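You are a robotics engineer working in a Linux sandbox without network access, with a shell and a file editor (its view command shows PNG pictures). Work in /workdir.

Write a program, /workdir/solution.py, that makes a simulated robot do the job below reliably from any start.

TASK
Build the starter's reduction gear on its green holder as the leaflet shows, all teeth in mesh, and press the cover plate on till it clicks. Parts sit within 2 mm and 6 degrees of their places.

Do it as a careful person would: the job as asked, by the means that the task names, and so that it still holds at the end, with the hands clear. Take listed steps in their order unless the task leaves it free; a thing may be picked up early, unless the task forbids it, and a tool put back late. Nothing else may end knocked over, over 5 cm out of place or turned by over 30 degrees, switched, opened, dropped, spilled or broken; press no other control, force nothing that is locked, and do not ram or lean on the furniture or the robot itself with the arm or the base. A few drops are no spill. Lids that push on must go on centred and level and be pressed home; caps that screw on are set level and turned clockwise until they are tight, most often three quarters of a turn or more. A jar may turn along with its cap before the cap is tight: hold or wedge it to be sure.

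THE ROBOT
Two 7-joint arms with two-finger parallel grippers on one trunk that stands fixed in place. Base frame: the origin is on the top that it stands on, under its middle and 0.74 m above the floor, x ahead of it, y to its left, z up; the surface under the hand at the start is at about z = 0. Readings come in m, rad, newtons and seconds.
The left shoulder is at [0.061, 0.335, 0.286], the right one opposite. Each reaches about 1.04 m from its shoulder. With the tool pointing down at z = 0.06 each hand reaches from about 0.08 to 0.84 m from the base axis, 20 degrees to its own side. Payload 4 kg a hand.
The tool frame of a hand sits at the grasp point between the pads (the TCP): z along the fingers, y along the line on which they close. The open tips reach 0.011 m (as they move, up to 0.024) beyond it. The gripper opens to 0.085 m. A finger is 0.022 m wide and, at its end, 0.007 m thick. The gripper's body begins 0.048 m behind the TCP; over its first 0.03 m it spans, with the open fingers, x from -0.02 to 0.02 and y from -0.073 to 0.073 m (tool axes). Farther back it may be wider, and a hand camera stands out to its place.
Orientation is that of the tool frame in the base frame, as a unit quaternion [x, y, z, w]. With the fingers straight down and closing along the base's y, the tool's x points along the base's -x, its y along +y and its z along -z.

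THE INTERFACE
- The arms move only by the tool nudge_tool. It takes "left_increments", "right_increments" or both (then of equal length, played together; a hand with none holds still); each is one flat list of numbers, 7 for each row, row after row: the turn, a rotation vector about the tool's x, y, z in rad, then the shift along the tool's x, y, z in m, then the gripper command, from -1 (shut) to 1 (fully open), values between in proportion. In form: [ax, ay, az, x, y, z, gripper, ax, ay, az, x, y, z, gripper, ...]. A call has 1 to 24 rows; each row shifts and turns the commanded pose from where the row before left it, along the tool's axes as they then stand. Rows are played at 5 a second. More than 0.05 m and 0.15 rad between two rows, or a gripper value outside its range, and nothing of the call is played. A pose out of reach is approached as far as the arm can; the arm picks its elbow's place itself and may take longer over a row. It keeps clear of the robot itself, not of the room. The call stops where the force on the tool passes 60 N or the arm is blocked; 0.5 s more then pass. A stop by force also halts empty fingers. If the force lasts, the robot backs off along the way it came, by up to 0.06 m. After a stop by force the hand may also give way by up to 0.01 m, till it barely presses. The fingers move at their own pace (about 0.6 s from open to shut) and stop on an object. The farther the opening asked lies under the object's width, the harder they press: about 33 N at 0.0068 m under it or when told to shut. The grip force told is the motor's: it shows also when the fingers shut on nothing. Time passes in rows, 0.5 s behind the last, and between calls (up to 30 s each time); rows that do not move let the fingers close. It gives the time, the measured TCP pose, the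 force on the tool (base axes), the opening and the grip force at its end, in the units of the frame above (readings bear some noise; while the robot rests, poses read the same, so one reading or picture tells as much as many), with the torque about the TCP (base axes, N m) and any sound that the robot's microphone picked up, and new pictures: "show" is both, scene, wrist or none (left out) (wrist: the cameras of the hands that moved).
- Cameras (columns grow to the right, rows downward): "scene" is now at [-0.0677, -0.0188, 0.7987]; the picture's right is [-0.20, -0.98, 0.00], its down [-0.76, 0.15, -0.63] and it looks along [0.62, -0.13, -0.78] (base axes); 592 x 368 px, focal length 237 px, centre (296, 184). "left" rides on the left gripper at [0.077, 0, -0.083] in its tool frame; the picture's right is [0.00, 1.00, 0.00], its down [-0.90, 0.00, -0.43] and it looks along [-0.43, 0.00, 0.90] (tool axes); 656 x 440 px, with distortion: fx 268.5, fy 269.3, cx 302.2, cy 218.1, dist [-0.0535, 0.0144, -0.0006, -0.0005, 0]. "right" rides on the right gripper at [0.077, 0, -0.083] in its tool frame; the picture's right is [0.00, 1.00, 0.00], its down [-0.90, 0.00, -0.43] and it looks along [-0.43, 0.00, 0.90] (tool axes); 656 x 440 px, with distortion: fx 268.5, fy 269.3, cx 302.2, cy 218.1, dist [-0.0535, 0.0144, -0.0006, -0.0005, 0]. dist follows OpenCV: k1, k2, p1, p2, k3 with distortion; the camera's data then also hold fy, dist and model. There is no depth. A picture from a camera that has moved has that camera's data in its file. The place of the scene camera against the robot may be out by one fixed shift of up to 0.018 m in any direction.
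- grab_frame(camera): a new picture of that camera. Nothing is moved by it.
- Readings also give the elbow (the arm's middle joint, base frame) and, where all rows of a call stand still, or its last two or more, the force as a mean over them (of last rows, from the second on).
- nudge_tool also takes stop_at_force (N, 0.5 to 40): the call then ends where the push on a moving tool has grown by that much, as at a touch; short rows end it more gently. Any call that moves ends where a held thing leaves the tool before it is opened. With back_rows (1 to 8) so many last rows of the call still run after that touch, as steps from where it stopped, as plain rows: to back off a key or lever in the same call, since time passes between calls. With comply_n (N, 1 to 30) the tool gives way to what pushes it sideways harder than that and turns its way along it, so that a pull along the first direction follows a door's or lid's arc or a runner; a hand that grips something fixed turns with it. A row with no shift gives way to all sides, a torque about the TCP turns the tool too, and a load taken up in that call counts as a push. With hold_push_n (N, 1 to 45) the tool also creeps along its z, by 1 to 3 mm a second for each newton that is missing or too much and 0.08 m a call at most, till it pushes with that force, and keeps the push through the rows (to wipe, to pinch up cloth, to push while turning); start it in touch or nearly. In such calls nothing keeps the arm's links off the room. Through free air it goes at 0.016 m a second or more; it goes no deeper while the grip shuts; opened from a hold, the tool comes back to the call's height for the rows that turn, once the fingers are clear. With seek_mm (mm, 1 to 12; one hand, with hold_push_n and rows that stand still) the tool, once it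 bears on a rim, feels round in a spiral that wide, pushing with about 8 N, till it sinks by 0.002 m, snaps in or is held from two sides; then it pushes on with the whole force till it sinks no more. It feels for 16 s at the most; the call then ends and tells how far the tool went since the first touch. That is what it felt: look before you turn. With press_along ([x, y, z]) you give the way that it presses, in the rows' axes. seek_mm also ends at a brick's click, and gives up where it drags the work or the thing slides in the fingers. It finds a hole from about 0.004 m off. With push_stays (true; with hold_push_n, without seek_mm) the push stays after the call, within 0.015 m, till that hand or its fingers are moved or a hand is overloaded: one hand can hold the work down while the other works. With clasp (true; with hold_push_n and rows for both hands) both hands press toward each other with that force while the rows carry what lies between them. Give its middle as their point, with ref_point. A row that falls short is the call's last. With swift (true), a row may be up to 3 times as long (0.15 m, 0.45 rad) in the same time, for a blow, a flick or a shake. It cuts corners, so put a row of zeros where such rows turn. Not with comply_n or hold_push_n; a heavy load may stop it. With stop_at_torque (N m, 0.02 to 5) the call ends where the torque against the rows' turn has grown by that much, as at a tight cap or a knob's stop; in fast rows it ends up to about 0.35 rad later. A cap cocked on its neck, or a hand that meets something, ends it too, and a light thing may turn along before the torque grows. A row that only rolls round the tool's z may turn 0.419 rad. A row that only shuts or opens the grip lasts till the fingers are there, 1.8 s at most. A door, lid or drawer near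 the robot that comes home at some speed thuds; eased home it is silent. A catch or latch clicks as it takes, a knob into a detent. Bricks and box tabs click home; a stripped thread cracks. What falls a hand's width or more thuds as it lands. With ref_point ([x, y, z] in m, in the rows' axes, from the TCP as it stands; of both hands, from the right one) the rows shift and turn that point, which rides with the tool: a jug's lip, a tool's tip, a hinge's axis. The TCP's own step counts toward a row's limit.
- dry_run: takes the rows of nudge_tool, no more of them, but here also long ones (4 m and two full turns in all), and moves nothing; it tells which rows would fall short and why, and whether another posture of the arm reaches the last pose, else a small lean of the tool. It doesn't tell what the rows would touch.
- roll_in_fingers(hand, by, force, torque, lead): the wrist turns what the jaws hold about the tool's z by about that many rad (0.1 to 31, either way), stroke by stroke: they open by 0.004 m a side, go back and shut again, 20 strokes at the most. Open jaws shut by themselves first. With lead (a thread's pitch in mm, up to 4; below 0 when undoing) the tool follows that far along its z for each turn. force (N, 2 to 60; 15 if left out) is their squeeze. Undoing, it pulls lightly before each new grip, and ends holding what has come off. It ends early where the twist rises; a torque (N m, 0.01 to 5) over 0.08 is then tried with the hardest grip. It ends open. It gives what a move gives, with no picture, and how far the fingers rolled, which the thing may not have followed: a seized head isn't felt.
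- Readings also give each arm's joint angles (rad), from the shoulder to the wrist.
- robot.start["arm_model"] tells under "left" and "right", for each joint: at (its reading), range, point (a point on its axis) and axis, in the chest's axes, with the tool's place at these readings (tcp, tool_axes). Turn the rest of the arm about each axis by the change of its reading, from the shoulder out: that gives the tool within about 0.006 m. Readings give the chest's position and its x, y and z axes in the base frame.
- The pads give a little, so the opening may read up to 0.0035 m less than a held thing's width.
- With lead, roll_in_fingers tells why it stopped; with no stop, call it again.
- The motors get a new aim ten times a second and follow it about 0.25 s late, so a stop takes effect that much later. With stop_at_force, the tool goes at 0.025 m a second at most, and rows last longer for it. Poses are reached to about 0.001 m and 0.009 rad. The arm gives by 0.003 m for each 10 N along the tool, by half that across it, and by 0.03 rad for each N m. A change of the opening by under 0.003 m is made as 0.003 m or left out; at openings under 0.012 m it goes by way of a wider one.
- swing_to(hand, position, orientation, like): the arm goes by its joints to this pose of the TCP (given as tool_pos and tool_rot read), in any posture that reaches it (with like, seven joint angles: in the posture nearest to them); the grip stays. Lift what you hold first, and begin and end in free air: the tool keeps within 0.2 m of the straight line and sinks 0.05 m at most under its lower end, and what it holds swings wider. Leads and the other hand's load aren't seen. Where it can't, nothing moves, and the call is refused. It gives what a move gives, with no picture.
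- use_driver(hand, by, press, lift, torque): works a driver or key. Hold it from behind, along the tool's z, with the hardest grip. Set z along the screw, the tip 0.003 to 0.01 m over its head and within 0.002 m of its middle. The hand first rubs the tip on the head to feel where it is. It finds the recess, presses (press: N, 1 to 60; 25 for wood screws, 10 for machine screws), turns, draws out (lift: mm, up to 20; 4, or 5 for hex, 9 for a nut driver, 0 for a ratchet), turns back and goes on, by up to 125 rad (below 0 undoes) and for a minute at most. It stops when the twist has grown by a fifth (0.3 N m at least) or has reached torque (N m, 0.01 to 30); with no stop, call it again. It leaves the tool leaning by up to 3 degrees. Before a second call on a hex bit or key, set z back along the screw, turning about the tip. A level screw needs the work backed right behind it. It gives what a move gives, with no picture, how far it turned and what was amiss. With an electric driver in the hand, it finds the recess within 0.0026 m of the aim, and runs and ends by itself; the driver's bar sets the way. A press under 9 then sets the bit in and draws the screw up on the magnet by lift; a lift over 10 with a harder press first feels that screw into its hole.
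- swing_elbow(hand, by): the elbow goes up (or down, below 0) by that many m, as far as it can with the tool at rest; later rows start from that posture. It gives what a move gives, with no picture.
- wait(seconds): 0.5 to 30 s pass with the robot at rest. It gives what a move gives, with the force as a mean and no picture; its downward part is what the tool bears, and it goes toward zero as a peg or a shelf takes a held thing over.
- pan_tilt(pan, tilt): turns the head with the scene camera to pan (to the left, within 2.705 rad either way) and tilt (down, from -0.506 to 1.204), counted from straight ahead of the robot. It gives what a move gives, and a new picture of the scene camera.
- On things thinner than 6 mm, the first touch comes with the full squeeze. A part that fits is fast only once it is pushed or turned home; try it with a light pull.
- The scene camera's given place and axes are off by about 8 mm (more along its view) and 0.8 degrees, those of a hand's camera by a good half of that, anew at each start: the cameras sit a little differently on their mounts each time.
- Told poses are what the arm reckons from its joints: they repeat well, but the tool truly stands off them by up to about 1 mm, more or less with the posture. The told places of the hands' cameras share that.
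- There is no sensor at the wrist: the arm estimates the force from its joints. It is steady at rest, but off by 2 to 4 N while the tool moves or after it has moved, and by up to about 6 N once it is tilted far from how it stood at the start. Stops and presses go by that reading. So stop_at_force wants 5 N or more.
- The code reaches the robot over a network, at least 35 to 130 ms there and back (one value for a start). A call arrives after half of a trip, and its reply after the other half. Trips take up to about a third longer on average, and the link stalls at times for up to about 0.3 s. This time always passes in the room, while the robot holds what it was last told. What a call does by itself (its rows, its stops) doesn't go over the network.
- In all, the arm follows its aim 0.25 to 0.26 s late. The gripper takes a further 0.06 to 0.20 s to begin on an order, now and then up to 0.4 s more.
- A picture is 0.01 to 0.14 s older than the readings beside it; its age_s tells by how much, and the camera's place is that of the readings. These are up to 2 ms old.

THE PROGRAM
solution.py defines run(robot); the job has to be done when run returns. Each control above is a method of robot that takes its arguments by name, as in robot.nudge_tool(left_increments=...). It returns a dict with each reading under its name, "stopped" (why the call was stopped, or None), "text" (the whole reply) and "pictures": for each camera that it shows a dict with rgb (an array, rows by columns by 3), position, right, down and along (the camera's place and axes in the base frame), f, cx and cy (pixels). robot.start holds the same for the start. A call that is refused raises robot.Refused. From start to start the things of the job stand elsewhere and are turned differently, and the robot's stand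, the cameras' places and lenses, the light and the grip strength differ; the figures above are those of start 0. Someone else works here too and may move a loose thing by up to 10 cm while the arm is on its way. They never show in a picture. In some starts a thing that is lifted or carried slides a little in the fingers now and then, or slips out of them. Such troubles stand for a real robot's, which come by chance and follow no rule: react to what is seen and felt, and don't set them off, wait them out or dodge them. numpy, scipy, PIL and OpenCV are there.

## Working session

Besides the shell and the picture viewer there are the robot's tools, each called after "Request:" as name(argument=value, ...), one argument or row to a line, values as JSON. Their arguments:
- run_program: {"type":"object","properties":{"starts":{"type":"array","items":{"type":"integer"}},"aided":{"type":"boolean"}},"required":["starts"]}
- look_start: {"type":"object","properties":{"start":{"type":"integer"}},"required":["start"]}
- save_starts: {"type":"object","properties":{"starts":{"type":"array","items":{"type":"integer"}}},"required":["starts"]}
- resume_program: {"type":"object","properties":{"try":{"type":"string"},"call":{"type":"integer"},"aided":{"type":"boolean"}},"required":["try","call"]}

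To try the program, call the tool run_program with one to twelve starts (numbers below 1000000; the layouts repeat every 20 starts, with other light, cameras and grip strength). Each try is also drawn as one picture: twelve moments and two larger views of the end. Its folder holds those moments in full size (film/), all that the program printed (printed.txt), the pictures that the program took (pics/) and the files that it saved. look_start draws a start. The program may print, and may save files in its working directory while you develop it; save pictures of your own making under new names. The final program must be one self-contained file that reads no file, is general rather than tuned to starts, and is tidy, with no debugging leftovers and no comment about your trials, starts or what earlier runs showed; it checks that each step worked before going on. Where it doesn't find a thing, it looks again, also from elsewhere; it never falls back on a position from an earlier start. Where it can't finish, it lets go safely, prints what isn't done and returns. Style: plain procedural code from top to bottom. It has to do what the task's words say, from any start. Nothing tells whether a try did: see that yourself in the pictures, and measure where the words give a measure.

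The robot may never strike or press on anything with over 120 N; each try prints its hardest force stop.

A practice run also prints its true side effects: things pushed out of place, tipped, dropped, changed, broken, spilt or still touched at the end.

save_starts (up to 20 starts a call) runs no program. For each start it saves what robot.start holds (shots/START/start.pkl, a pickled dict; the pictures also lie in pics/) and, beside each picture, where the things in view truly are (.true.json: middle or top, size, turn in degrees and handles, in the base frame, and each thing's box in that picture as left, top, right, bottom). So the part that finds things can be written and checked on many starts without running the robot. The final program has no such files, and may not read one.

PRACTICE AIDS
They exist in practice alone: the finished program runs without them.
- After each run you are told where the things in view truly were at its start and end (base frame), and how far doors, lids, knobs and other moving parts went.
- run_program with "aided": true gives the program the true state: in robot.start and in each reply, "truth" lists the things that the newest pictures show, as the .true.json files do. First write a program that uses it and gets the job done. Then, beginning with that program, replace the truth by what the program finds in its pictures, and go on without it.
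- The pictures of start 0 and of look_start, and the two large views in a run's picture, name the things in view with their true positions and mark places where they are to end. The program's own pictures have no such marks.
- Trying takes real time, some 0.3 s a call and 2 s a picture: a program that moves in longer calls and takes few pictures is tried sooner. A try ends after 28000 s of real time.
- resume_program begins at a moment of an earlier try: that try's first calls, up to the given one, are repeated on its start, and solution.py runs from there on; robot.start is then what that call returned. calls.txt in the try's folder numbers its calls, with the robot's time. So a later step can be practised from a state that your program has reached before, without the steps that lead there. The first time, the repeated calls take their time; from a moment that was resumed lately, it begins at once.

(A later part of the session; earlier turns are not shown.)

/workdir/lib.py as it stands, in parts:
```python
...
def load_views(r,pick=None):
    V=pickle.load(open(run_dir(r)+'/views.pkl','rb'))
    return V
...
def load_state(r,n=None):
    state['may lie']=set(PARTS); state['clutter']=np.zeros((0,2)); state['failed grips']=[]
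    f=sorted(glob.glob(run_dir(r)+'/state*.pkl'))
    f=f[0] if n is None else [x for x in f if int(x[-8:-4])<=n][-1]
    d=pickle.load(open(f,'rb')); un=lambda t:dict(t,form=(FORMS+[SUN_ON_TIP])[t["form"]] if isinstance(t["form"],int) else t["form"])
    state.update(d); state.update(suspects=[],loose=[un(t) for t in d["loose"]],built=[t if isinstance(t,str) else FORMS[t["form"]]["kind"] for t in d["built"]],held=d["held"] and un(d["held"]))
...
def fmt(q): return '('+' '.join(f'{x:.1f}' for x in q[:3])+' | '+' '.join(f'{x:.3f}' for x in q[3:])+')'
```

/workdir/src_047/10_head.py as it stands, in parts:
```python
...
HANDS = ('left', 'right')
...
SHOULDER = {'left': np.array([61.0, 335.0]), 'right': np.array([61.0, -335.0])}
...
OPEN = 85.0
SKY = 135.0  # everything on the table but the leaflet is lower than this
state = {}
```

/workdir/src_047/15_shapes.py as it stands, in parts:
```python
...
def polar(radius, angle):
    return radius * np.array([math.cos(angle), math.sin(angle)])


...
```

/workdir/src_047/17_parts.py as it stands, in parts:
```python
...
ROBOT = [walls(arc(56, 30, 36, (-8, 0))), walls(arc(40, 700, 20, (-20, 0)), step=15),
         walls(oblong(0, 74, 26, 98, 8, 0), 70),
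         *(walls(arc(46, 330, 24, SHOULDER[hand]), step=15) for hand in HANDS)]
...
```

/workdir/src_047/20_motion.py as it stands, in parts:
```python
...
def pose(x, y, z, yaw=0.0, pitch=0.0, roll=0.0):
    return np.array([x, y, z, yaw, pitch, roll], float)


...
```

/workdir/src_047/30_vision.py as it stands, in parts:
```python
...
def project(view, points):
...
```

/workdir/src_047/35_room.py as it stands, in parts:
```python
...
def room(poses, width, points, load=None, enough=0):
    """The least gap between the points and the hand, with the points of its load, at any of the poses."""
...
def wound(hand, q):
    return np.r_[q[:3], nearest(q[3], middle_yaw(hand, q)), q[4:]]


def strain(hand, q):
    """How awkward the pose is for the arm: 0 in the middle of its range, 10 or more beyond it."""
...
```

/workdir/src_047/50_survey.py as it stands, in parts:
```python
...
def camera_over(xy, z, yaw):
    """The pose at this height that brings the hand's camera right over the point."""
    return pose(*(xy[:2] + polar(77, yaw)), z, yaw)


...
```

View /workdir/runs/047_start250/film.png

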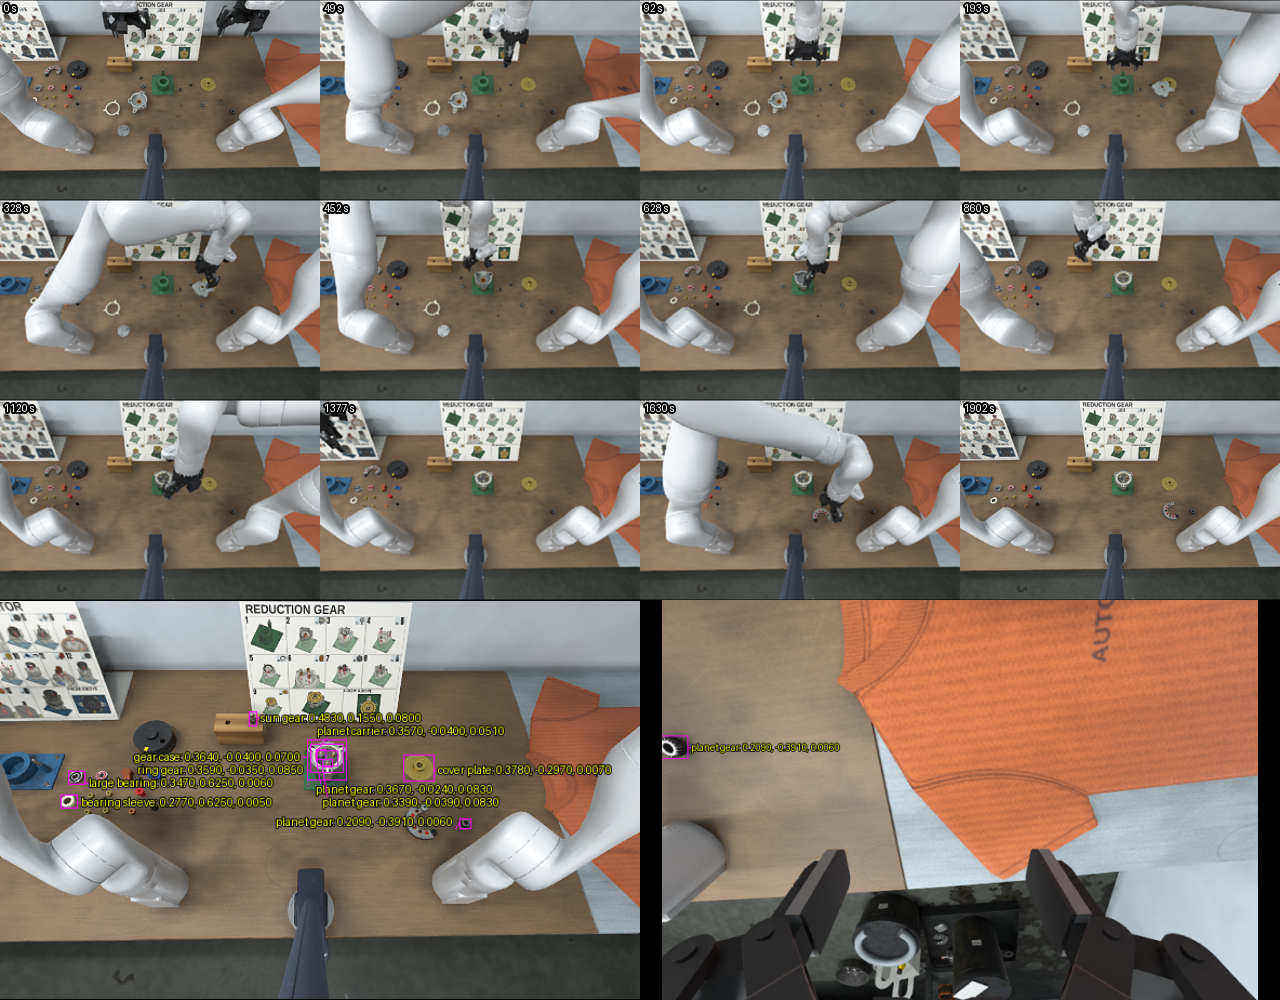

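```bash
cd /workdir && ls runs | grep -E "start(10|30|50|70|90|110|210|230|250)$"; for r in $(ls runs | grep -E "start(10|30|50|70|90|110|210|230|250)$"); do echo == $r; grep -h "STOCK" -A1 runs/$r/log.txt 2>/dev/null | head -2 | tail -1| cut -c1-420; grep -h "choose planet" runs/$r/log.txt 2>/dev/null | cut -c1-140 | head -8; done; cat src/20*.py
```

```text
031_start10
040_start50
043_start70
044_start110
047_start250
== 031_start10
[50 105s]    case(261,83)0.82 carrier(102,139)0.80 ring(229,216)0.73 bush(247,-132)0.91 bush(188,-112)0.87 bush(276,-343)0.91 planet(248,-243)0.96 planet(209,-390)0.82 planet(359,66)0.57 sun(483,154)0.69 cover(374,-291)0.83 damper(366,-192)0.95 damper(412,81)0.74 damper(339,-134)0.71 damper(257,401)0.60
== 040_start50
[48 95s]    case(260,84)0.89 carrier(101,140)0.77 ring(228,216)0.85 sun(483,155)0.66 cover(374,-290)0.85 bush(246,-131)0.90 bush(277,-342)0.94 bush(187,-112)0.77 planet(248,-243)0.94 planet(209,-390)0.92 planet(358,66)0.60 damper(365,-191)0.96 damper(338,-133)0.78 damper(411,81)0.77 damper(256,400)0.67  suspects (467,460)
[421 718s]  choose planet ('left', '(247.7 -242.8 30.3 | 1.745 0.000 0.000)', 0, 24.3, 36.3, 'deep 4.8')
[424 722s]  choose planet ('left', '(247.1 -243.2 30.3 | 1.946 0.000 0.000)', 0, 24.3, 36.3, 'deep 4.8')
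[439 750s]  choose planet ('left', '(240.2 -249.0 30.3 | 3.491 0.000 0.000)', 0, 24.3, 36.3, 'deep 4.8')
[442 757s]  choose planet ('left', '(240.7 -249.1 30.2 | 2.284 0.000 0.000)', 0, 24.3, 36.3, 'deep 4.8')
[457 784s]  choose planet ('left', '(212.2 -276.1 30.3 | 3.491 0.000 0.000)', 0, 24.3, 36.3, 'deep 4.8')
[460 792s]  choose planet ('left', '(212.5 -276.6 30.3 | 1.681 0.000 0.000)', 0, 24.3, 36.3, 'deep 4.8')
[490 834s]  choose planet ('left', '(208.9 -388.1 30.7 | 1.745 0.300 -0.000)', 1, 24.3, 36.3, 'deep 4.8')
[493 840s]  choose planet ('left', '(207.7 -388.3 30.5 | 1.557 0.300 0.000)', 1, 24.3, 36.3, 'deep 4.8')
== 043_start70
[52 106s]    case(261,83)0.85 carrier(103,139)0.84 ring(229,215)0.80 sun(483,154)0.60 cover(374,-290)0.80 bush(247,-130)0.96 bush(277,-342)0.98 bush(188,-111)0.92 planet(248,-241)0.99 planet(210,-390)0.87 planet(359,67)0.51 damper(366,-191)0.95 damper(339,-133)0.74 damper(412,81)0.71 damper(257,399)0.56  suspects 
[431 689s]  choose planet ('left', '(248.3 -241.5 30.9 | 3.142 0.000 0.000)', 0, 24.3, 36.3, 'deep 4.8')
[435 696s]  choose planet ('left', '(248.2 -243.8 31.0 | 2.640 0.000 0.000)', 0, 24.3, 36.3, 'deep 4.8')
[464 737s]  choose planet ('left', '(209.3 -387.7 31.2 | 1.745 0.300 -0.000)', 1, 24.3, 36.3, 'deep 4.8')
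[467 741s]  choose planet ('left', '(209.2 -388.7 30.7 | 1.559 0.300 -0.000)', 1, 24.3, 36.3, 'deep 4.8')
[484 770s]  choose planet ('left', '(166.9 -214.3 30.4 | 1.745 0.000 0.000)', 0, 24.3, 36.3, 'deep 4.8')
[487 774s]  choose planet ('left', '(167.8 -213.5 30.5 | 1.747 0.000 0.000)', 0, 24.3, 36.3, 'deep 4.8')
[514 813s]  choose planet ('left', '(359.0 66.6 30.9 | 2.094 0.000 0.000)', 0, 24.3, 36.3, 'deep 4.8')
[517 818s]  choose planet ('left', '(359.8 66.2 31.0 | 1.959 0.000 0.000)', 0, 24.3, 36.3, 'deep 4.8')
== 044_start110
== 047_start250
[54 116s]    case(260,83)0.86 carrier(102,139)0.77 ring(229,215)0.82 sun(482,155)0.66 cover(375,-290)0.88 bush(247,-131)0.89 bush(188,-112)0.70 bush(278,-343)0.70 planet(359,67)0.84 planet(248,-242)0.78 damper(366,-191)0.92 damper(411,81)0.74 damper(339,-133)0.69 damper(261,393)0.58  suspects 
[447 820s]  choose planet ('left', '(359.2 66.5 30.1 | 2.094 0.000 0.000)', 0, 24.3, 36.3, 'deep 4.8')
[450 824s]  choose planet ('left', '(359.5 66.6 30.2 | 1.959 0.000 0.000)', 0, 24.3, 36.3, 'deep 4.8')
[471 867s]  choose planet ('left', '(301.5 44.1 30.1 | 2.094 0.000 0.000)', 0, 24.3, 36.3, 'deep 4.8')
[474 876s]  choose planet ('left', '(302.0 44.4 30.2 | 2.225 0.000 0.000)', 0, 24.3, 36.3, 'deep 4.8')
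[501 914s]  choose planet ('left', '(248.3 -242.4 30.0 | 0.698 0.000 0.000)', 0, 24.3, 36.3, 'deep 4.8')
[504 918s]  choose planet ('left', '(248.1 -243.5 30.2 | 0.908 0.000 0.000)', 0, 24.3, 36.3, 'deep 4.8')
[534 961s]  choose planet ('left', '(500.0 168.0 93.1 | 3.840 0.000 0.000)', 0, 24.3, 36.3, 'deep 4.8')
[542 978s]  choose planet ('left', '(536.8 202.2 30.1 | 0.000 0.000 0.000)', 0, 24.3, 29.3, 'deep 4.8')
# ---------------------------------------------------------------- moving the hands

def pose(x, y, z, yaw=0.0, pitch=0.0, roll=0.0):
    return np.array([x, y, z, yaw, pitch, roll], float)


def axes_of(q):
    return Rotation.from_euler('ZYX', q[3:]).as_matrix() @ FINGERS_DOWN


def raised(q, by):
    return q + pose(0, 0, by)


def at_height(q, z):
    return raised(q, z - q[2])


def tip_reach(width):
    """How far the finger tips stand beyond the grasp point at this opening."""
    return math.sqrt(57.5 ** 2 - (37 - (OPEN - width) / 2) ** 2) - 33


def middle_yaw(hand, xy):
    """The yaw at which the wrist is half way through its range."""
    x, y = xy[:2] - SHOULDER[hand]
    return math.atan2(y, x) + SIDE[hand] * math.pi


def measured(hand):
    """The hand's pose as read, its yaw counted on through whole turns of the wrist."""
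    reply = state['reply']
    turn = Rotation.from_quat(reply[hand + '_tool_rot']).as_matrix() @ FINGERS_DOWN
    q = np.r_[np.array(reply[hand + '_tool_pos']) * 1000, Rotation.from_matrix(turn).as_euler('ZYX')]
    q[3] = nearest(q[3], middle_yaw(hand, q) - SIDE[hand] * reply[hand + '_joint angles'][6])
    return q


def opening(hand):
    return state['reply'][hand + '_width'] * 1000


def is_at(hand, q):
    return (np.abs(measured(hand) - q) < pose(2.5, 2.5, 2.5, 0.03, 0.03, 0.03)).all()


def stations(start, poses, step, turn):
    path = [start]
    for goal in poses:
        way = goal - path[-1]
        count = max(1, math.ceil(max(np.linalg.norm(way[:3]) / step, np.abs(way[3:]).sum() / turn)))
        path += list(np.linspace(path[-1], goal, count + 1)[1:])
    return path


def increments(hand, path):
    grip = float(np.clip(2 * state['width'][hand] / OPEN - 1, -1, 1))
    rows = []
    for a, b in zip(path, path[1:]):
        back = axes_of(a).T
        rows += [*Rotation.from_matrix(back @ axes_of(b)).as_rotvec(), *(back @ (b - a)[:3] / 1000), grip]
    return {hand + '_increments': [float(value) for value in rows]}


def play(hand, path, **options):
    state['reply'] = state['robot'].nudge_tool(**increments(hand, path), **options)
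    state['heard'] += ' ' + str(state['reply'].get('heard', ''))
    if not is_at(OTHER[hand], state['aim'][OTHER[hand]]):
        state['aim'][OTHER[hand]] = measured(OTHER[hand])
    return state['reply']['stopped']


def move(hand, poses, step=45.0, show='none', **options):
    """Takes the hand through the poses and tells whether it came to the last of them."""
    ahead = stations(state['aim'][hand], poses, step, 0.14)[1:]
    retries = 2
    while ahead:
        part, ahead = ahead[:23], ahead[23:]
        stopped = play(hand, [state['aim'][hand], *part, part[-1]], show='none' if ahead else show, **options)
        here = measured(hand)
        miss = here - part[-1]
        if not stopped and is_at(hand, part[-1]):
            state['aim'][hand] = part[-1] + (0.3 if np.abs(miss).max() < 1.3 else 1) * miss
            continue
        state['aim'][hand] = here
        if stopped or not retries:
            return False
        retries -= 1
        passed = int(np.argmin([np.linalg.norm((q - here) * pose(1, 1, 1, 300, 300, 300)) for q in part]))
        ahead = stations(here, part[passed:] + ahead, 45.01, 0.1401)[1:]
    return True


def ease_arm(hand):
    """Undoes what the arm's posture does as the hand moves about: the elbow sinks, or the upper arm turns over."""
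    robot, q = state['robot'], state['aim'][hand]
    _, lean, twist = state['reply'][hand + '_joint angles'][:3]
    if q[2] < SKY - 10:
        return
    if lean > 0.15 and 0.7 < abs(twist) < 1.7 or lean < -0.62 and abs(twist) > 1.2:
        state['reply'] = robot.swing_elbow(hand=hand, by=0.2)
    bearing, lean, twist, *rest = state['reply'][hand + '_joint angles']
    half_turn = math.copysign(math.pi, twist)
    if abs(twist) > 1.7 and abs(lean) < 0.62 and abs(bearing - half_turn) < 2.6:
        move(hand, [at_height(q, max(q[2], SKY + 65))])
        try:
            state['reply'] = robot.swing_to(hand=hand, position=state['reply'][hand + '_tool_pos'],
                                            orientation=state['reply'][hand + '_tool_rot'],
                                            like=[bearing - half_turn, -lean, twist - half_turn, *rest])
        except robot.Refused:
            return
        state['aim'][hand] = measured(hand)


def reachable(hand, poses):
    path = stations(state['aim'][hand], poses, 400.0, 1.6)
    try:
        return 'every row is in reach' in state['robot'].dry_run(**increments(hand, path))['text']
    except state['robot'].Refused:
        return False


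def route(hand, start, goal, height):
    """Up to the height, across to above the goal and down to it; round the hand's own shoulder, if that is near."""
    level = np.linspace(at_height(start, max(start[2], height)), at_height(goal, max(goal[2], height)), 7)
    out = level[:, :2] - SHOULDER[hand]
    radius, bearing = np.linalg.norm(out, axis=1), np.arctan2(out[:, 1], out[:, 0])
    if radius.min() > min(280, radius[0], radius[-1]) - 5:
        return [level[0], level[-1], goal]
    bow = np.linspace((radius[0], bearing[0]), (radius[-1], bearing[-1]), 7)
    bow[1:-1, 0] = np.minimum(bow[1:-1, 0], 400)
    level[:, :2] = SHOULDER[hand] + [polar(*place) for place in bow]
    return [*level, goal]


def set_fingers(hand, width, show='none'):
    state['width'][hand] = width
    play(hand, [state['aim'][hand]] * 3, show=show)


def trim(hand, goal, tolerance, lead=(0, 0, 0)):
    """Steps the hand about till the point that it leads (in its own axes) reads this close to where it should be."""
    for _ in range(4):
        miss = moved(np.array(lead), frame(goal)) - moved(np.array(lead), frame(measured(hand)))
        if np.hypot(*miss[:2]) < tolerance:
            return
        aim = goal + pose(*(0.3 * miss[:2]), 0)
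        move(hand, [raised(aim, 2), aim])


def bear_down(hand, force, slide=0, **options):
    """Pushes straight down with this force, and then slides this far while it pushes."""
    q = state['aim'][hand]
    down = [float(part) for part in axes_of(q).T @ [0, 0, -1]]
    sliding = stations(q, [q + slide], 1.5, 0.14)[1:] if np.any(slide) else []
    play(hand, [q] * 7 + sliding, hold_push_n=force, press_along=down, **options)
    state['aim'][hand] = measured(hand)
```

```bash
cd /workdir && cat src/35*.py; cat src/47*.py
```

```text
# ---------------------------------------------------------------- keeping clear of things

def surface(thing):
    return moved(BODY[thing['form']['kind']], frame(thing['place']) @ frame(thing['form']['origin']))


def fixtures():
    return ROBOT + [moved(BODY[name], frame(state[name])) for name in ('holder', 'leaflet', 'block') if name in state]


def obstacles(but=None):
    things = [surface(thing) for thing in state['loose'] + built_things() if thing is not but]
    return np.vstack([*fixtures(), moved(BODY['wall'], frame(state['holder'])), *things])


def hand_points(q, width):
    corners = [corner for low, high in gripper_boxes(width) for corner in itertools.product(*zip(low, high))]
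    return np.array(corners) @ axes_of(q).T + q[:3]


def gaps_to(bodies, points):
    """How far each of the points is from the box round each of the bodies."""
    low, high = np.min(bodies, axis=1, keepdims=True), np.max(bodies, axis=1, keepdims=True)
    return np.linalg.norm(np.maximum(np.maximum(low - points, points - high), 0), axis=2)


def room(poses, width, points, load=None, enough=0):
    """The least gap between the points and the hand, with the points of its load, at any of the poses."""
    boxes, least = gripper_boxes(width), 100.0
    for q in poses:
        near = points[np.linalg.norm(points[:, :2] - q[:2], axis=1) < 150 + 330 * np.hypot(*q[4:])]
        from_hand = (near - q[:3]) @ axes_of(q)
        gaps = gaps_to(boxes, from_hand)
        if load is not None:  # it fills neither its box in the hand's axes nor its level one
            to_load = np.maximum(gaps_to([load @ FINGERS_DOWN], from_hand), gaps_to([moved(load, frame(q))], near))
            gaps = np.minimum(gaps, to_load)
        over_table = hand_points(q, width)[:, 2].min() - state['holder'][2]
        least = min(least, gaps.min(initial=100), 10 * (over_table - 1))
        if least < enough:
            break
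    return least


def load_points():
    """The held part's surface in the hand's axes, or None."""
    return state['held'] and surface(state['held'])


def wound(hand, q):
    return np.r_[q[:3], nearest(q[3], middle_yaw(hand, q)), q[4:]]


def strain(hand, q):
    """How awkward the pose is for the arm: 0 in the middle of its range, 10 or more beyond it."""
    wrist = q[:3] - 310 * axes_of(q)[:, 2]
    stretch = np.linalg.norm(wrist - np.r_[SHOULDER[hand], 286])
    twist = abs(q[3] - middle_yaw(hand, q))
    if not 225 < stretch < 740 or twist > 3.0:
        return 10.0
    return max(0, 300 - stretch) / 40 + max(0, stretch - 600) / 60 + 2 * max(0, twist - 1.9) + 0.05 * twist


def way_to(hand, goal, height=SKY, then=(), but=None):
    """A free way to the goal at that height: straight, by the holder, or after a step toward the holder. Or None.

    The arm has to reach all of it, and from there the further poses.
    """
    if strain(hand, goal) >= 10:
        return None
    berth = moved(BODY['leaflet'] * (1, 1.2, 1.08) - (15, 0, 0), frame(state['leaflet']))  # a touch would shift it
    start, points = state['aim'][hand], np.vstack([obstacles(but), berth])
    leave, arrive = (np.r_[state['holder'][:2], max(height, start[2], goal[2]), q[3:]] for q in (start, goal))
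    for way in (route(hand, start, goal, height), route(hand, start, leave, SKY) + route(hand, arrive, goal, height),
                [start] + route(hand, start + pose(*(0.25 * (leave - start)[:2]), 0), goal, height)):
        free = room(stations(way[0], way[1:], 30, 0.3)[1:], state['width'][hand], points, load_points()) >= 1
        if free and reachable(hand, way + list(then)):
            return way
    return None


def go(hand, goal, height=SKY, then=(), but=None, show='none'):
    """Takes the hand to the goal if there is a way, and tells whether it came there.

    A hand that finds no way on from close by the robot first goes back as it came.
    """
    ease_arm(hand)
    way, trail = way_to(hand, goal, height, then, but), state['trail'][hand]
    while way is None and trail and state['aim'][hand][0] < 80:
        move(hand, [at_height(q, max(q[2], state['aim'][hand][2])) for q in trail.pop()[::-1]])
        way = way_to(hand, goal, height, then, but)
    if way is None:
        return False
    trail.append(way)
    return move(hand, way, show=show)


def park(hand):
    """Swings the arm as far to its own side as there is room, and tells whether it is out of the way."""
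    for turn in np.arange(1.3, -0.9, -0.3):
        for radius, z in ((390, 210), (330, 210), (280, 330)):
            xy = SHOULDER[hand] + polar(radius, state['holder'][3] + SIDE[hand] * turn)
            if go(hand, pose(*xy, z, middle_yaw(hand, xy) - SIDE[hand] * 1.2), z):
                return True
    return False


def take_turn(hand):
    """Tells whether this arm may work, after getting the other one out of its way."""
    if state['at work'] != hand and park(OTHER[hand]):
        state['at work'] = hand
    return state['at work'] == hand


# ---------------------------------------------------------------- finding a part that lies askew

def middle(kind):
    return np.array([0, 0, (BODY[kind][:, 2].min() + BODY[kind][:, 2].max()) / 2])


def extent(kind):
    return float(np.linalg.norm(BODY[kind] - middle(kind), axis=1).max())


@functools.cache
def aspects(kind, count=200):
    """Directions all round the part, and the outline about its middle that it shows to each of them."""
    solid, step = SOLID[kind], extent(kind) / 14
    heights, bearings = np.linspace(-0.995, 0.995, count), 2.4 * np.arange(count)
    ways = np.array([(*polar(math.sqrt(1 - z * z), bearing), z) for z, bearing in zip(heights, bearings)])
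    edges, outlines = sharp_edges(solid, step), []
    for way, bearing in zip(ways, bearings):
        lines = [edges]
        for piece in (piece for piece in solid if piece['round']):
            (_, _, low), (radius, _, high) = piece['corners']
            lines += [placed(edge((*xy, low), (*xy, high), math.ceil((high - low) / step)), piece['place'])
                      for xy in (polar(radius, bearing + TURN / 4), polar(radius, bearing - TURN / 4))]
        lines = np.vstack(lines)
        lines = lines[~inside(solid, lines[:, None, :3] + np.arange(0.5, 28)[:, None] * step * way).any(axis=1)]
        outlines.append(lines[np.linspace(0, len(lines) - 1, 96).astype(int)])
    return ways, np.array(outlines) - np.r_[middle(kind), 0, 0, 0]


def outlines_in(view, kind, centres, turns, every=1):
    """What the part shows to the view with its middle at each of the centres, turned so: points and directions."""
    (ways, outlines), back = aspects(kind), turns.inv().as_matrix()
    outline = outlines[:, ::every][np.argmax(turns.inv().apply(view['eye'] - centres) @ ways.T, axis=1)]
    return outline[..., :3] @ back, outline[..., 3:] @ back


def is_built_in(kind, centres):
    """Which of the centres lie close to that of such a part that is in the gear already."""
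    done = [thing['place'][:3] + middle(kind) for thing in built_things() if thing['form']['kind'] == kind]
    return (np.linalg.norm(centres[..., None, :] - np.reshape(done, (-1, 3)), axis=-1) < 6).any(axis=-1)


def agreement(kind, views, fields, centres, turns, every):
    """For each of these places of the part: how well its edges follow the views' grain and keep to likely pixels."""
    total = -9 * is_built_in(kind, centres)
    for view, field in zip(views, fields):
        points, directions = outlines_in(view, kind, centres, turns, every)
        pixels = project(view, points + centres[:, None])
        u, v = np.moveaxis(project(view, points + centres[:, None] + 0.2 * directions) - pixels, -1, 0)
        first, second, likely = np.moveaxis(sample(field, pixels), -1, 0)
        length = np.hypot(u, v) + 1e-6
        edges = np.sum((first * (u * u - v * v) - second * 2 * u * v) / length, axis=1) / length.sum(axis=1)
        total = total + edges + 0.5 * likely.mean(axis=1)
    return total / len(views)


def any_side(kind):
    """The part's tint, lit or in shade."""
    return {'bush': BROWN, 'cover': YELLOW}.get(kind, METAL)


def unexplained(view, kind):
    """The view with only those pixels clear that no known thing covers which might pass for such a part."""
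    things = [surface(thing) for thing in state['loose'] + built_things() if thing['sure'] > 0.75]
    fixed = ['leaflet'] + ['block'] * (kind == 'bush' and 'block' in state)
    known = silhouette(view, things + ROBOT + [moved(BODY[name], frame(state[name])) for name in fixed])
    return dict(view, clear=view['clear'] * (1 - cv2.dilate(known, np.ones((5, 5)))))


def marked(view, kind, before=None):
    """Marks the pixels that may show such a part: they have its tint, and have changed since the picture before."""
    likely = cv2.inRange(view['tints'], *any_side(kind)) / np.float32(255)
    if before:
        level = moved(arc(45, 85, 12)[:, :3], frame(state['holder']))
        warp, _ = cv2.findHomography(project(before, level), project(view, level))
        old = cv2.warpPerspective(before['tones'], warp, likely.shape[::-1])
        change = cv2.GaussianBlur(np.log((view['tones'] + 1) / (old + 1)), (0, 0), 1.2)
        change -= np.median(overhead(dict(view, change=change), state['holder'], 45, 85, 2, 'change')[0], axis=(0, 1))
        likely *= np.clip(10 * np.linalg.norm(change, axis=2) - 0.6, 0, 1)
    return dict(view, likely=cv2.dilate(cv2.GaussianBlur(likely, (0, 0), 1), np.ones((5, 5))) * view['clear'])


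def locate(kind, views, spot, half, feet):
    """The part, in any attitude, that the marked views show best near the spot, its foot between the two heights.

    Many places are drawn by lot; the best of them are jolted about ever more finely, and weeded out.
    """
    random, size = np.random.default_rng(len(state['misses'])), extent(kind)
    turns = Rotation.from_quat(random.normal(size=(30000, 4)))
    below = ((BODY[kind][::7] - middle(kind)) @ turns.as_matrix()[:, 2].T).min(axis=0)
    centres = np.c_[spot[:2] + random.uniform(-half, half, (len(turns), 2)), random.uniform(*feet, len(turns)) - below]
    for slack, kept in zip(np.geomspace(size / 4, 0.25, 14), np.geomspace(1500, 12, 14).astype(int)):
        fields, every = [], 3 if kept > 100 else 1
        for view in views:
            blur = 0.8 * slack * view['f'] / np.linalg.norm(view['eye'] - centres[0])
            field = np.dstack([grain(view['tones']) * (1 + blur / 2), view['clear']]) * view['likely'][..., None]
            fields.append(cv2.GaussianBlur(field, (0, 0), blur))
        best = np.argsort(-agreement(kind, views, fields, centres, turns, every))[:kept]
        tries = 2000 * every // kept
        jolts = random.normal(size=(kept * tries, 6)) * random.uniform(0.2, 1.2, (kept * tries, 1)) * slack
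        jolts[::tries] = 0
        centres = centres[best.repeat(tries)] + jolts[:, :3]
        turns = Rotation.from_rotvec(jolts[:, 3:] * 1.3 / size) * turns[best.repeat(tries)]
        scores = agreement(kind, views, fields, centres, turns, every).reshape(kept, tries)
        best = scores.argmax(axis=1) + tries * np.arange(kept)
        centres, turns, scores = centres[best], turns[best], scores.max(axis=1)
    best = [np.argmax(scores)]
    outlines = [np.concatenate(outlines_in(view, kind, centres[best], turns[best]), axis=2)[0] for view in views]
    place, sure = fit(lambda place: [(view, placed(outline, place)) for view, outline in zip(views, outlines)],
                      [*centres[best][0], 0, 0, 0], [1, 1, 1.5, *[1.5 / size] * 3], (2, 1.5, 1.5))
    own = frame(place) @ frame([0, 0, 0, *turns[best].as_euler('ZYX')[0]]) @ frame(-middle(kind))
    own[2, 3] += 0.7  # rounded edges make a part look smaller, and so lower, than it is
    return askew(kind, own, 0.0 if is_built_in(kind, place[:3]) else sure * min(1, scores.max()))


def askew(kind, own, sure):
    """The thing whose own axes lie so, in a form made for the occasion."""
    if kind in ('bush', 'planet') and own[2, 2] < 0:
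        own = own @ frame([0, 0, 12, 0, 0, TURN / 2])
    place = pose(*moved(middle(kind), own)[:2], state['holder'][2])
    origin, grips = np.linalg.inv(frame(place)) @ own, []
    for points, way, width in PINCHES[kind]:
        points, way = moved(points, origin), origin[:3, :3] @ way
        top = np.average(points, axis=0, weights=np.exp(points[:, 2]))
        grips += [(*top, math.atan2(-x, y), width, math.asin(z)) for x, y, z in (way, -way) if abs(z) < 0.72]
    return {'form': {'kind': kind, 'grips': grips, 'origin': place_of(origin)}, 'place': place, 'sure': sure}


def strangers(kind, views, centre, half):
    """Things round the centre that are not listed, and have about the tint and the size of such a part."""
    size, views = extent(kind), [unexplained(view, kind) for view in views]
    tints = [any_side(kind), WOOD, GREEN, ANY]
    (share, wood, green, seen), points = tint_shares(views, tints, centre, half, size / 3, 2.5)
    bare, seen = (along(part, arc(size + 15, 0, 90), 2.5) for part in (wood + green, seen))
    score = cv2.GaussianBlur(share, (0, 0), size / 6) * np.clip(5 * bare / (seen + 0.05) - 2.75, 0, 1)
    things = [{'form': STANDING[kind], 'place': points[cell], 'sure': 0.6 + score[cell] / 2}
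              for cell in best_cells(score, round(size / 4), 0.2, 40)]
    things = [thing for thing in things if could_lie(thing['place']) and thing['place'][0] > -40]
    return sorted((thing for thing in things if not listed(thing, state['loose'])), key=promise, reverse=True)[:3]
```

```bash
cd /workdir && cat > t62.py <<'EOF'
from lib import *
load_state('047_start250',620)
spot=np.array([207,-392,0.])
for hand in HANDS:
    print(hand,'strain at 60',strain(hand,wound(hand,pose(*spot[:2],60))), state['aim'][hand])
    yaw=state['aim'][hand][3]
    z=SKY+15
    for back in (28,75):
        L=[]
        for more, up in ((0, 0), (50, 0), (-30, 70), (100, 40), (160, 90)):
            for turn in (0, 0.5, -0.5, 1.1, -1.1, 1.8, -1.8, 2.6, -2.6):
                q = wound(hand, camera_over(spot[:2] - polar(back + more, yaw + turn), z + up, yaw + turn))
                L.append((round(strain(hand,q),1),round(room([q], OPEN, np.vstack(ROBOT)))))
        print(back,[l for l in L if l[0]<4])
print(state['at work'],SKY,SHOULDER)
V=load_views('047_start250')
for v in V:
    if v['n']<=54 or 574<v['n']<=620:
        uv=project(v,np.array([[209,-391,6.]]))[0]
        print(v['n'],v['who'],v['camera'],fmt(v['tool']) if 'tool' in v else '',uv.round())
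EOF
python t62.py; sed -n '/^ROBOT/,/^$/p' src/1*.py
```

```text
left strain at 60 10.0 [165.02 710.93 209.73   3.24  -0.    -0.  ]
28 [(np.float64(2.3), 2), (np.float64(2.0), 0), (np.float64(2.0), 32), (np.float64(1.9), 0), (np.float64(1.9), 35), (np.float64(3.6), 42), (np.float64(3.0), 77), (np.float64(3.7), 0), (np.float64(2.6), 0)]
75 [(np.float64(3.4), 41), (np.float64(2.9), 0), (np.float64(2.9), 67), (np.float64(3.6), 0), (np.float64(2.5), 0), (np.float64(2.3), 100), (np.float64(3.0), 13), (np.float64(2.2), 0)]
right strain at 60 10.0 [ 397.54 -396.56  265.06   -1.57    0.      0.  ]
28 [(np.float64(1.9), 52), (np.float64(2.5), 100), (np.float64(1.7), 36), (np.float64(2.6), 100), (np.float64(1.7), 50), (np.float64(1.8), 34), (np.float64(2.9), 13), (np.float64(1.7), 35), (np.float64(1.7), 27), (np.float64(3.1), 8), (np.float64(1.6), 50), (np.float64(1.7), 35), (np.float64(1.7), 29), (np.float64(1.0), 100), (np.float64(1.7), 100), (np.float64(0.3), 44), (np.float64(0.8), 0), (np.float64(1.8), 100), (np.float64(1.1), 0), (np.float64(0.6), 64), (np.float64(0.9), 0), (np.float64(1.1), 26), (np.float64(2.0), 10), (np.float64(0.7), 50), (np.float64(3.9), 0), (np.float64(0.3), 74), (np.float64(2.3), 0), (np.float64(0.1), 100), (np.float64(0.9), 34), (np.float64(0.2), 100), (np.float64(0.1), 33), (np.float64(0.5), 0), (np.float64(0.0), 100), (np.float64(2.8), 0), (np.float64(0.0), 100), (np.float64(0.6), 0), (np.float64(0.0), 100), (np.float64(0.1), 57), (np.float64(0.0), 100)]
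75 [(np.float64(1.8), 36), (np.float64(2.8), 14), (np.float64(1.7), 35), (np.float64(1.7), 25), (np.float64(3.0), 8), (np.float64(1.7), 47), (np.float64(1.7), 35), (np.float64(1.7), 27), (np.float64(1.9), 26), (np.float64(1.5), 48), (np.float64(1.1), 62), (np.float64(0.8), 100), (np.float64(1.7), 34), (np.float64(1.0), 100), (np.float64(0.6), 54), (np.float64(1.4), 31), (np.float64(0.3), 35), (np.float64(0.5), 22), (np.float64(1.6), 29), (np.float64(0.7), 20), (np.float64(0.3), 43), (np.float64(0.6), 16), (np.float64(1.0), 29), (np.float64(1.7), 0), (np.float64(0.3), 75), (np.float64(0.0), 100), (np.float64(1.8), 0), (np.float64(0.0), 100), (np.float64(0.7), 49), (np.float64(0.0), 100), (np.float64(0.0), 62), (np.float64(0.4), 0), (np.float64(0.0), 100), (np.float64(1.0), 0), (np.float64(0.0), 100), (np.float64(0.6), 0), (np.float64(0.0), 100), (np.float64(0.0), 100), (np.float64(0.0), 100)]
right 135.0 {'left': array([ 61., 335.]), 'right': array([  61., -335.])}
0 ['find_holder', 'look_over', 'run', 'run'] right (367.3 -276.8 358.3 | 0.002 -0.002 0.002) [219.  26.]
0 ['find_holder', 'look_over', 'run', 'run'] left (365.9 86.5 349.5 | 0.002 0.000 0.000) [-47.  29.]
10 ['look', 'survey', 'take_stock', 'g'] left (410.5 -20.4 264.3 | -0.024 0.002 0.002) [-78. -38.]
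12 ['look', 'survey', 'take_stock', 'g'] left (418.0 35.5 139.1 | 0.773 0.001 0.007) [  76. -391.]
14 ['look', 'survey', 'take_stock', 'g'] left (373.0 87.6 264.7 | 1.480 -0.003 0.000) [ 441. -386.]
16 ['look', 'survey', 'take_stock', 'g'] left (351.4 -6.4 139.7 | 2.277 0.001 0.002) [812. -74.]
18 ['look', 'survey', 'take_stock', 'g'] left (315.6 -15.6 265.2 | 3.078 0.002 0.002) [561. 216.]
20 ['look', 'survey', 'take_stock', 'g'] left (306.1 -70.7 139.9 | 3.874 0.001 0.003) [429. 391.]
22 ['look', 'survey', 'take_stock', 'g'] left (347.8 -124.8 264.8 | 4.575 0.000 0.000) [244. 320.]
24 ['look', 'survey', 'take_stock', 'g'] left (190.0 90.0 264.8 | 2.597 -0.004 -0.001) [ 741. -132.]
26 ['look', 'survey', 'take_stock', 'g'] left (339.8 330.0 264.8 | 2.702 -0.001 0.004) [855.  20.]
28 ['look', 'survey', 'take_stock', 'g'] left (395.2 317.4 264.9 | 1.576 0.000 0.000) [ 467. -411.]
35 ['look', 'survey', 'take_stock', 'g'] right (403.4 -42.6 265.3 | -0.060 0.002 -0.000) [-44. -10.]
38 ['look', 'survey', 'take_stock', 'g'] right (407.2 -98.6 140.9 | -0.856 -0.004 -0.000) [-23. 271.]
40 ['look', 'survey', 'take_stock', 'g'] right (359.0 -147.0 265.8 | -1.554 0.003 -0.003) [210. 302.]
42 ['look', 'survey', 'take_stock', 'g'] right (344.6 -52.9 140.0 | -2.356 0.002 -0.004) [402. 414.]
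44 ['look', 'survey', 'take_stock', 'g'] right (309.2 -39.4 265.2 | -3.158 -0.002 -0.002) [541. 224.]
46 ['look', 'survey', 'take_stock', 'g'] right (304.6 16.1 140.0 | -3.956 0.004 0.000) [ 800. -113.]
48 ['look', 'survey', 'take_stock', 'g'] right (351.0 67.1 264.7 | -4.656 0.000 -0.003) [ 502. -356.]
50 ['look', 'survey', 'take_stock', 'g'] right (189.8 -90.0 264.9 | -2.599 0.005 -0.003) [481. 252.]
52 ['look', 'survey', 'take_stock', 'g'] right (339.5 -330.2 264.9 | -2.698 -0.008 -0.002) [303. 253.]
54 ['look', 'survey', 'take_stock', 'g'] right (398.2 -396.1 265.2 | -1.574 -0.000 -0.003) [154. 155.]
577 ['look', 'survey', 'take_stock', 'g'] left (403.6 -42.1 265.3 | -0.058 0.002 -0.004) [-41.  -9.]
580 ['look', 'survey', 'take_stock', 'g'] left (414.6 13.3 140.8 | 0.738 -0.003 0.001) [  65. -383.]
582 ['look', 'survey', 'take_stock', 'g'] left (370.7 66.2 265.4 | 1.439 -0.001 0.002) [ 420. -385.]
584 ['look', 'survey', 'take_stock', 'g'] left (346.6 -26.0 140.0 | 2.241 0.000 0.000) [798. -90.]
586 ['look', 'survey', 'take_stock', 'g'] left (310.3 -34.8 265.1 | 3.040 -0.000 -0.002) [557. 204.]
588 ['look', 'survey', 'take_stock', 'g'] left (298.7 -89.4 140.1 | 3.839 -0.001 0.002) [434. 381.]
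590 ['look', 'survey', 'take_stock', 'g'] left (339.0 -144.5 265.1 | 4.538 -0.002 -0.001) [253. 312.]
593 ['look', 'survey', 'take_stock', 'g'] left (189.8 89.6 264.4 | 2.599 -0.002 0.001) [ 740. -130.]
595 ['look', 'survey', 'take_stock', 'g'] left (340.0 330.1 264.8 | 2.696 0.003 0.005) [855.  19.]
597 ['look', 'survey', 'take_stock', 'g'] left (397.0 317.8 265.2 | 1.574 0.000 -0.003) [ 467. -411.]
602 ['look', 'survey', 'take_stock', 'g'] right (403.8 -42.2 265.1 | -0.060 -0.000 -0.002) [-48.  -9.]
604 ['look', 'survey', 'take_stock', 'g'] right (407.2 -98.1 140.7 | -0.858 -0.004 -0.000) [-26. 277.]
606 ['look', 'survey', 'take_stock', 'g'] right (358.2 -147.3 265.0 | -1.555 0.001 0.001) [211. 305.]
608 ['look', 'survey', 'take_stock', 'g'] right (345.5 -51.4 140.4 | -2.356 0.001 -0.002) [405. 416.]
610 ['look', 'survey', 'take_stock', 'g'] right (310.4 -38.9 266.1 | -3.160 -0.004 -0.002) [545. 224.]
612 ['look', 'survey', 'take_stock', 'g'] right (305.1 15.9 139.8 | -3.956 0.004 0.000) [ 803. -115.]
614 ['look', 'survey', 'take_stock', 'g'] right (351.2 66.9 264.6 | -4.659 0.000 -0.003) [ 499. -359.]
616 ['look', 'survey', 'take_stock', 'g'] right (190.4 -90.4 265.4 | -2.599 0.001 -0.004) [480. 251.]
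618 ['look', 'survey', 'take_stock', 'g'] right (340.0 -329.7 264.8 | -2.698 -0.000 0.002) [302. 255.]
620 ['look', 'survey', 'take_stock', 'g'] right (397.9 -396.5 265.2 | -1.568 0.001 0.001) [154. 155.]
ROBOT = [walls(arc(56, 30, 36, (-8, 0))), walls(arc(40, 700, 20, (-20, 0)), step=15),
         walls(oblong(0, 74, 26, 98, 8, 0), 70),
         *(walls(arc(46, 330, 24, SHOULDER[hand]), step=15) for hand in HANDS)]
```

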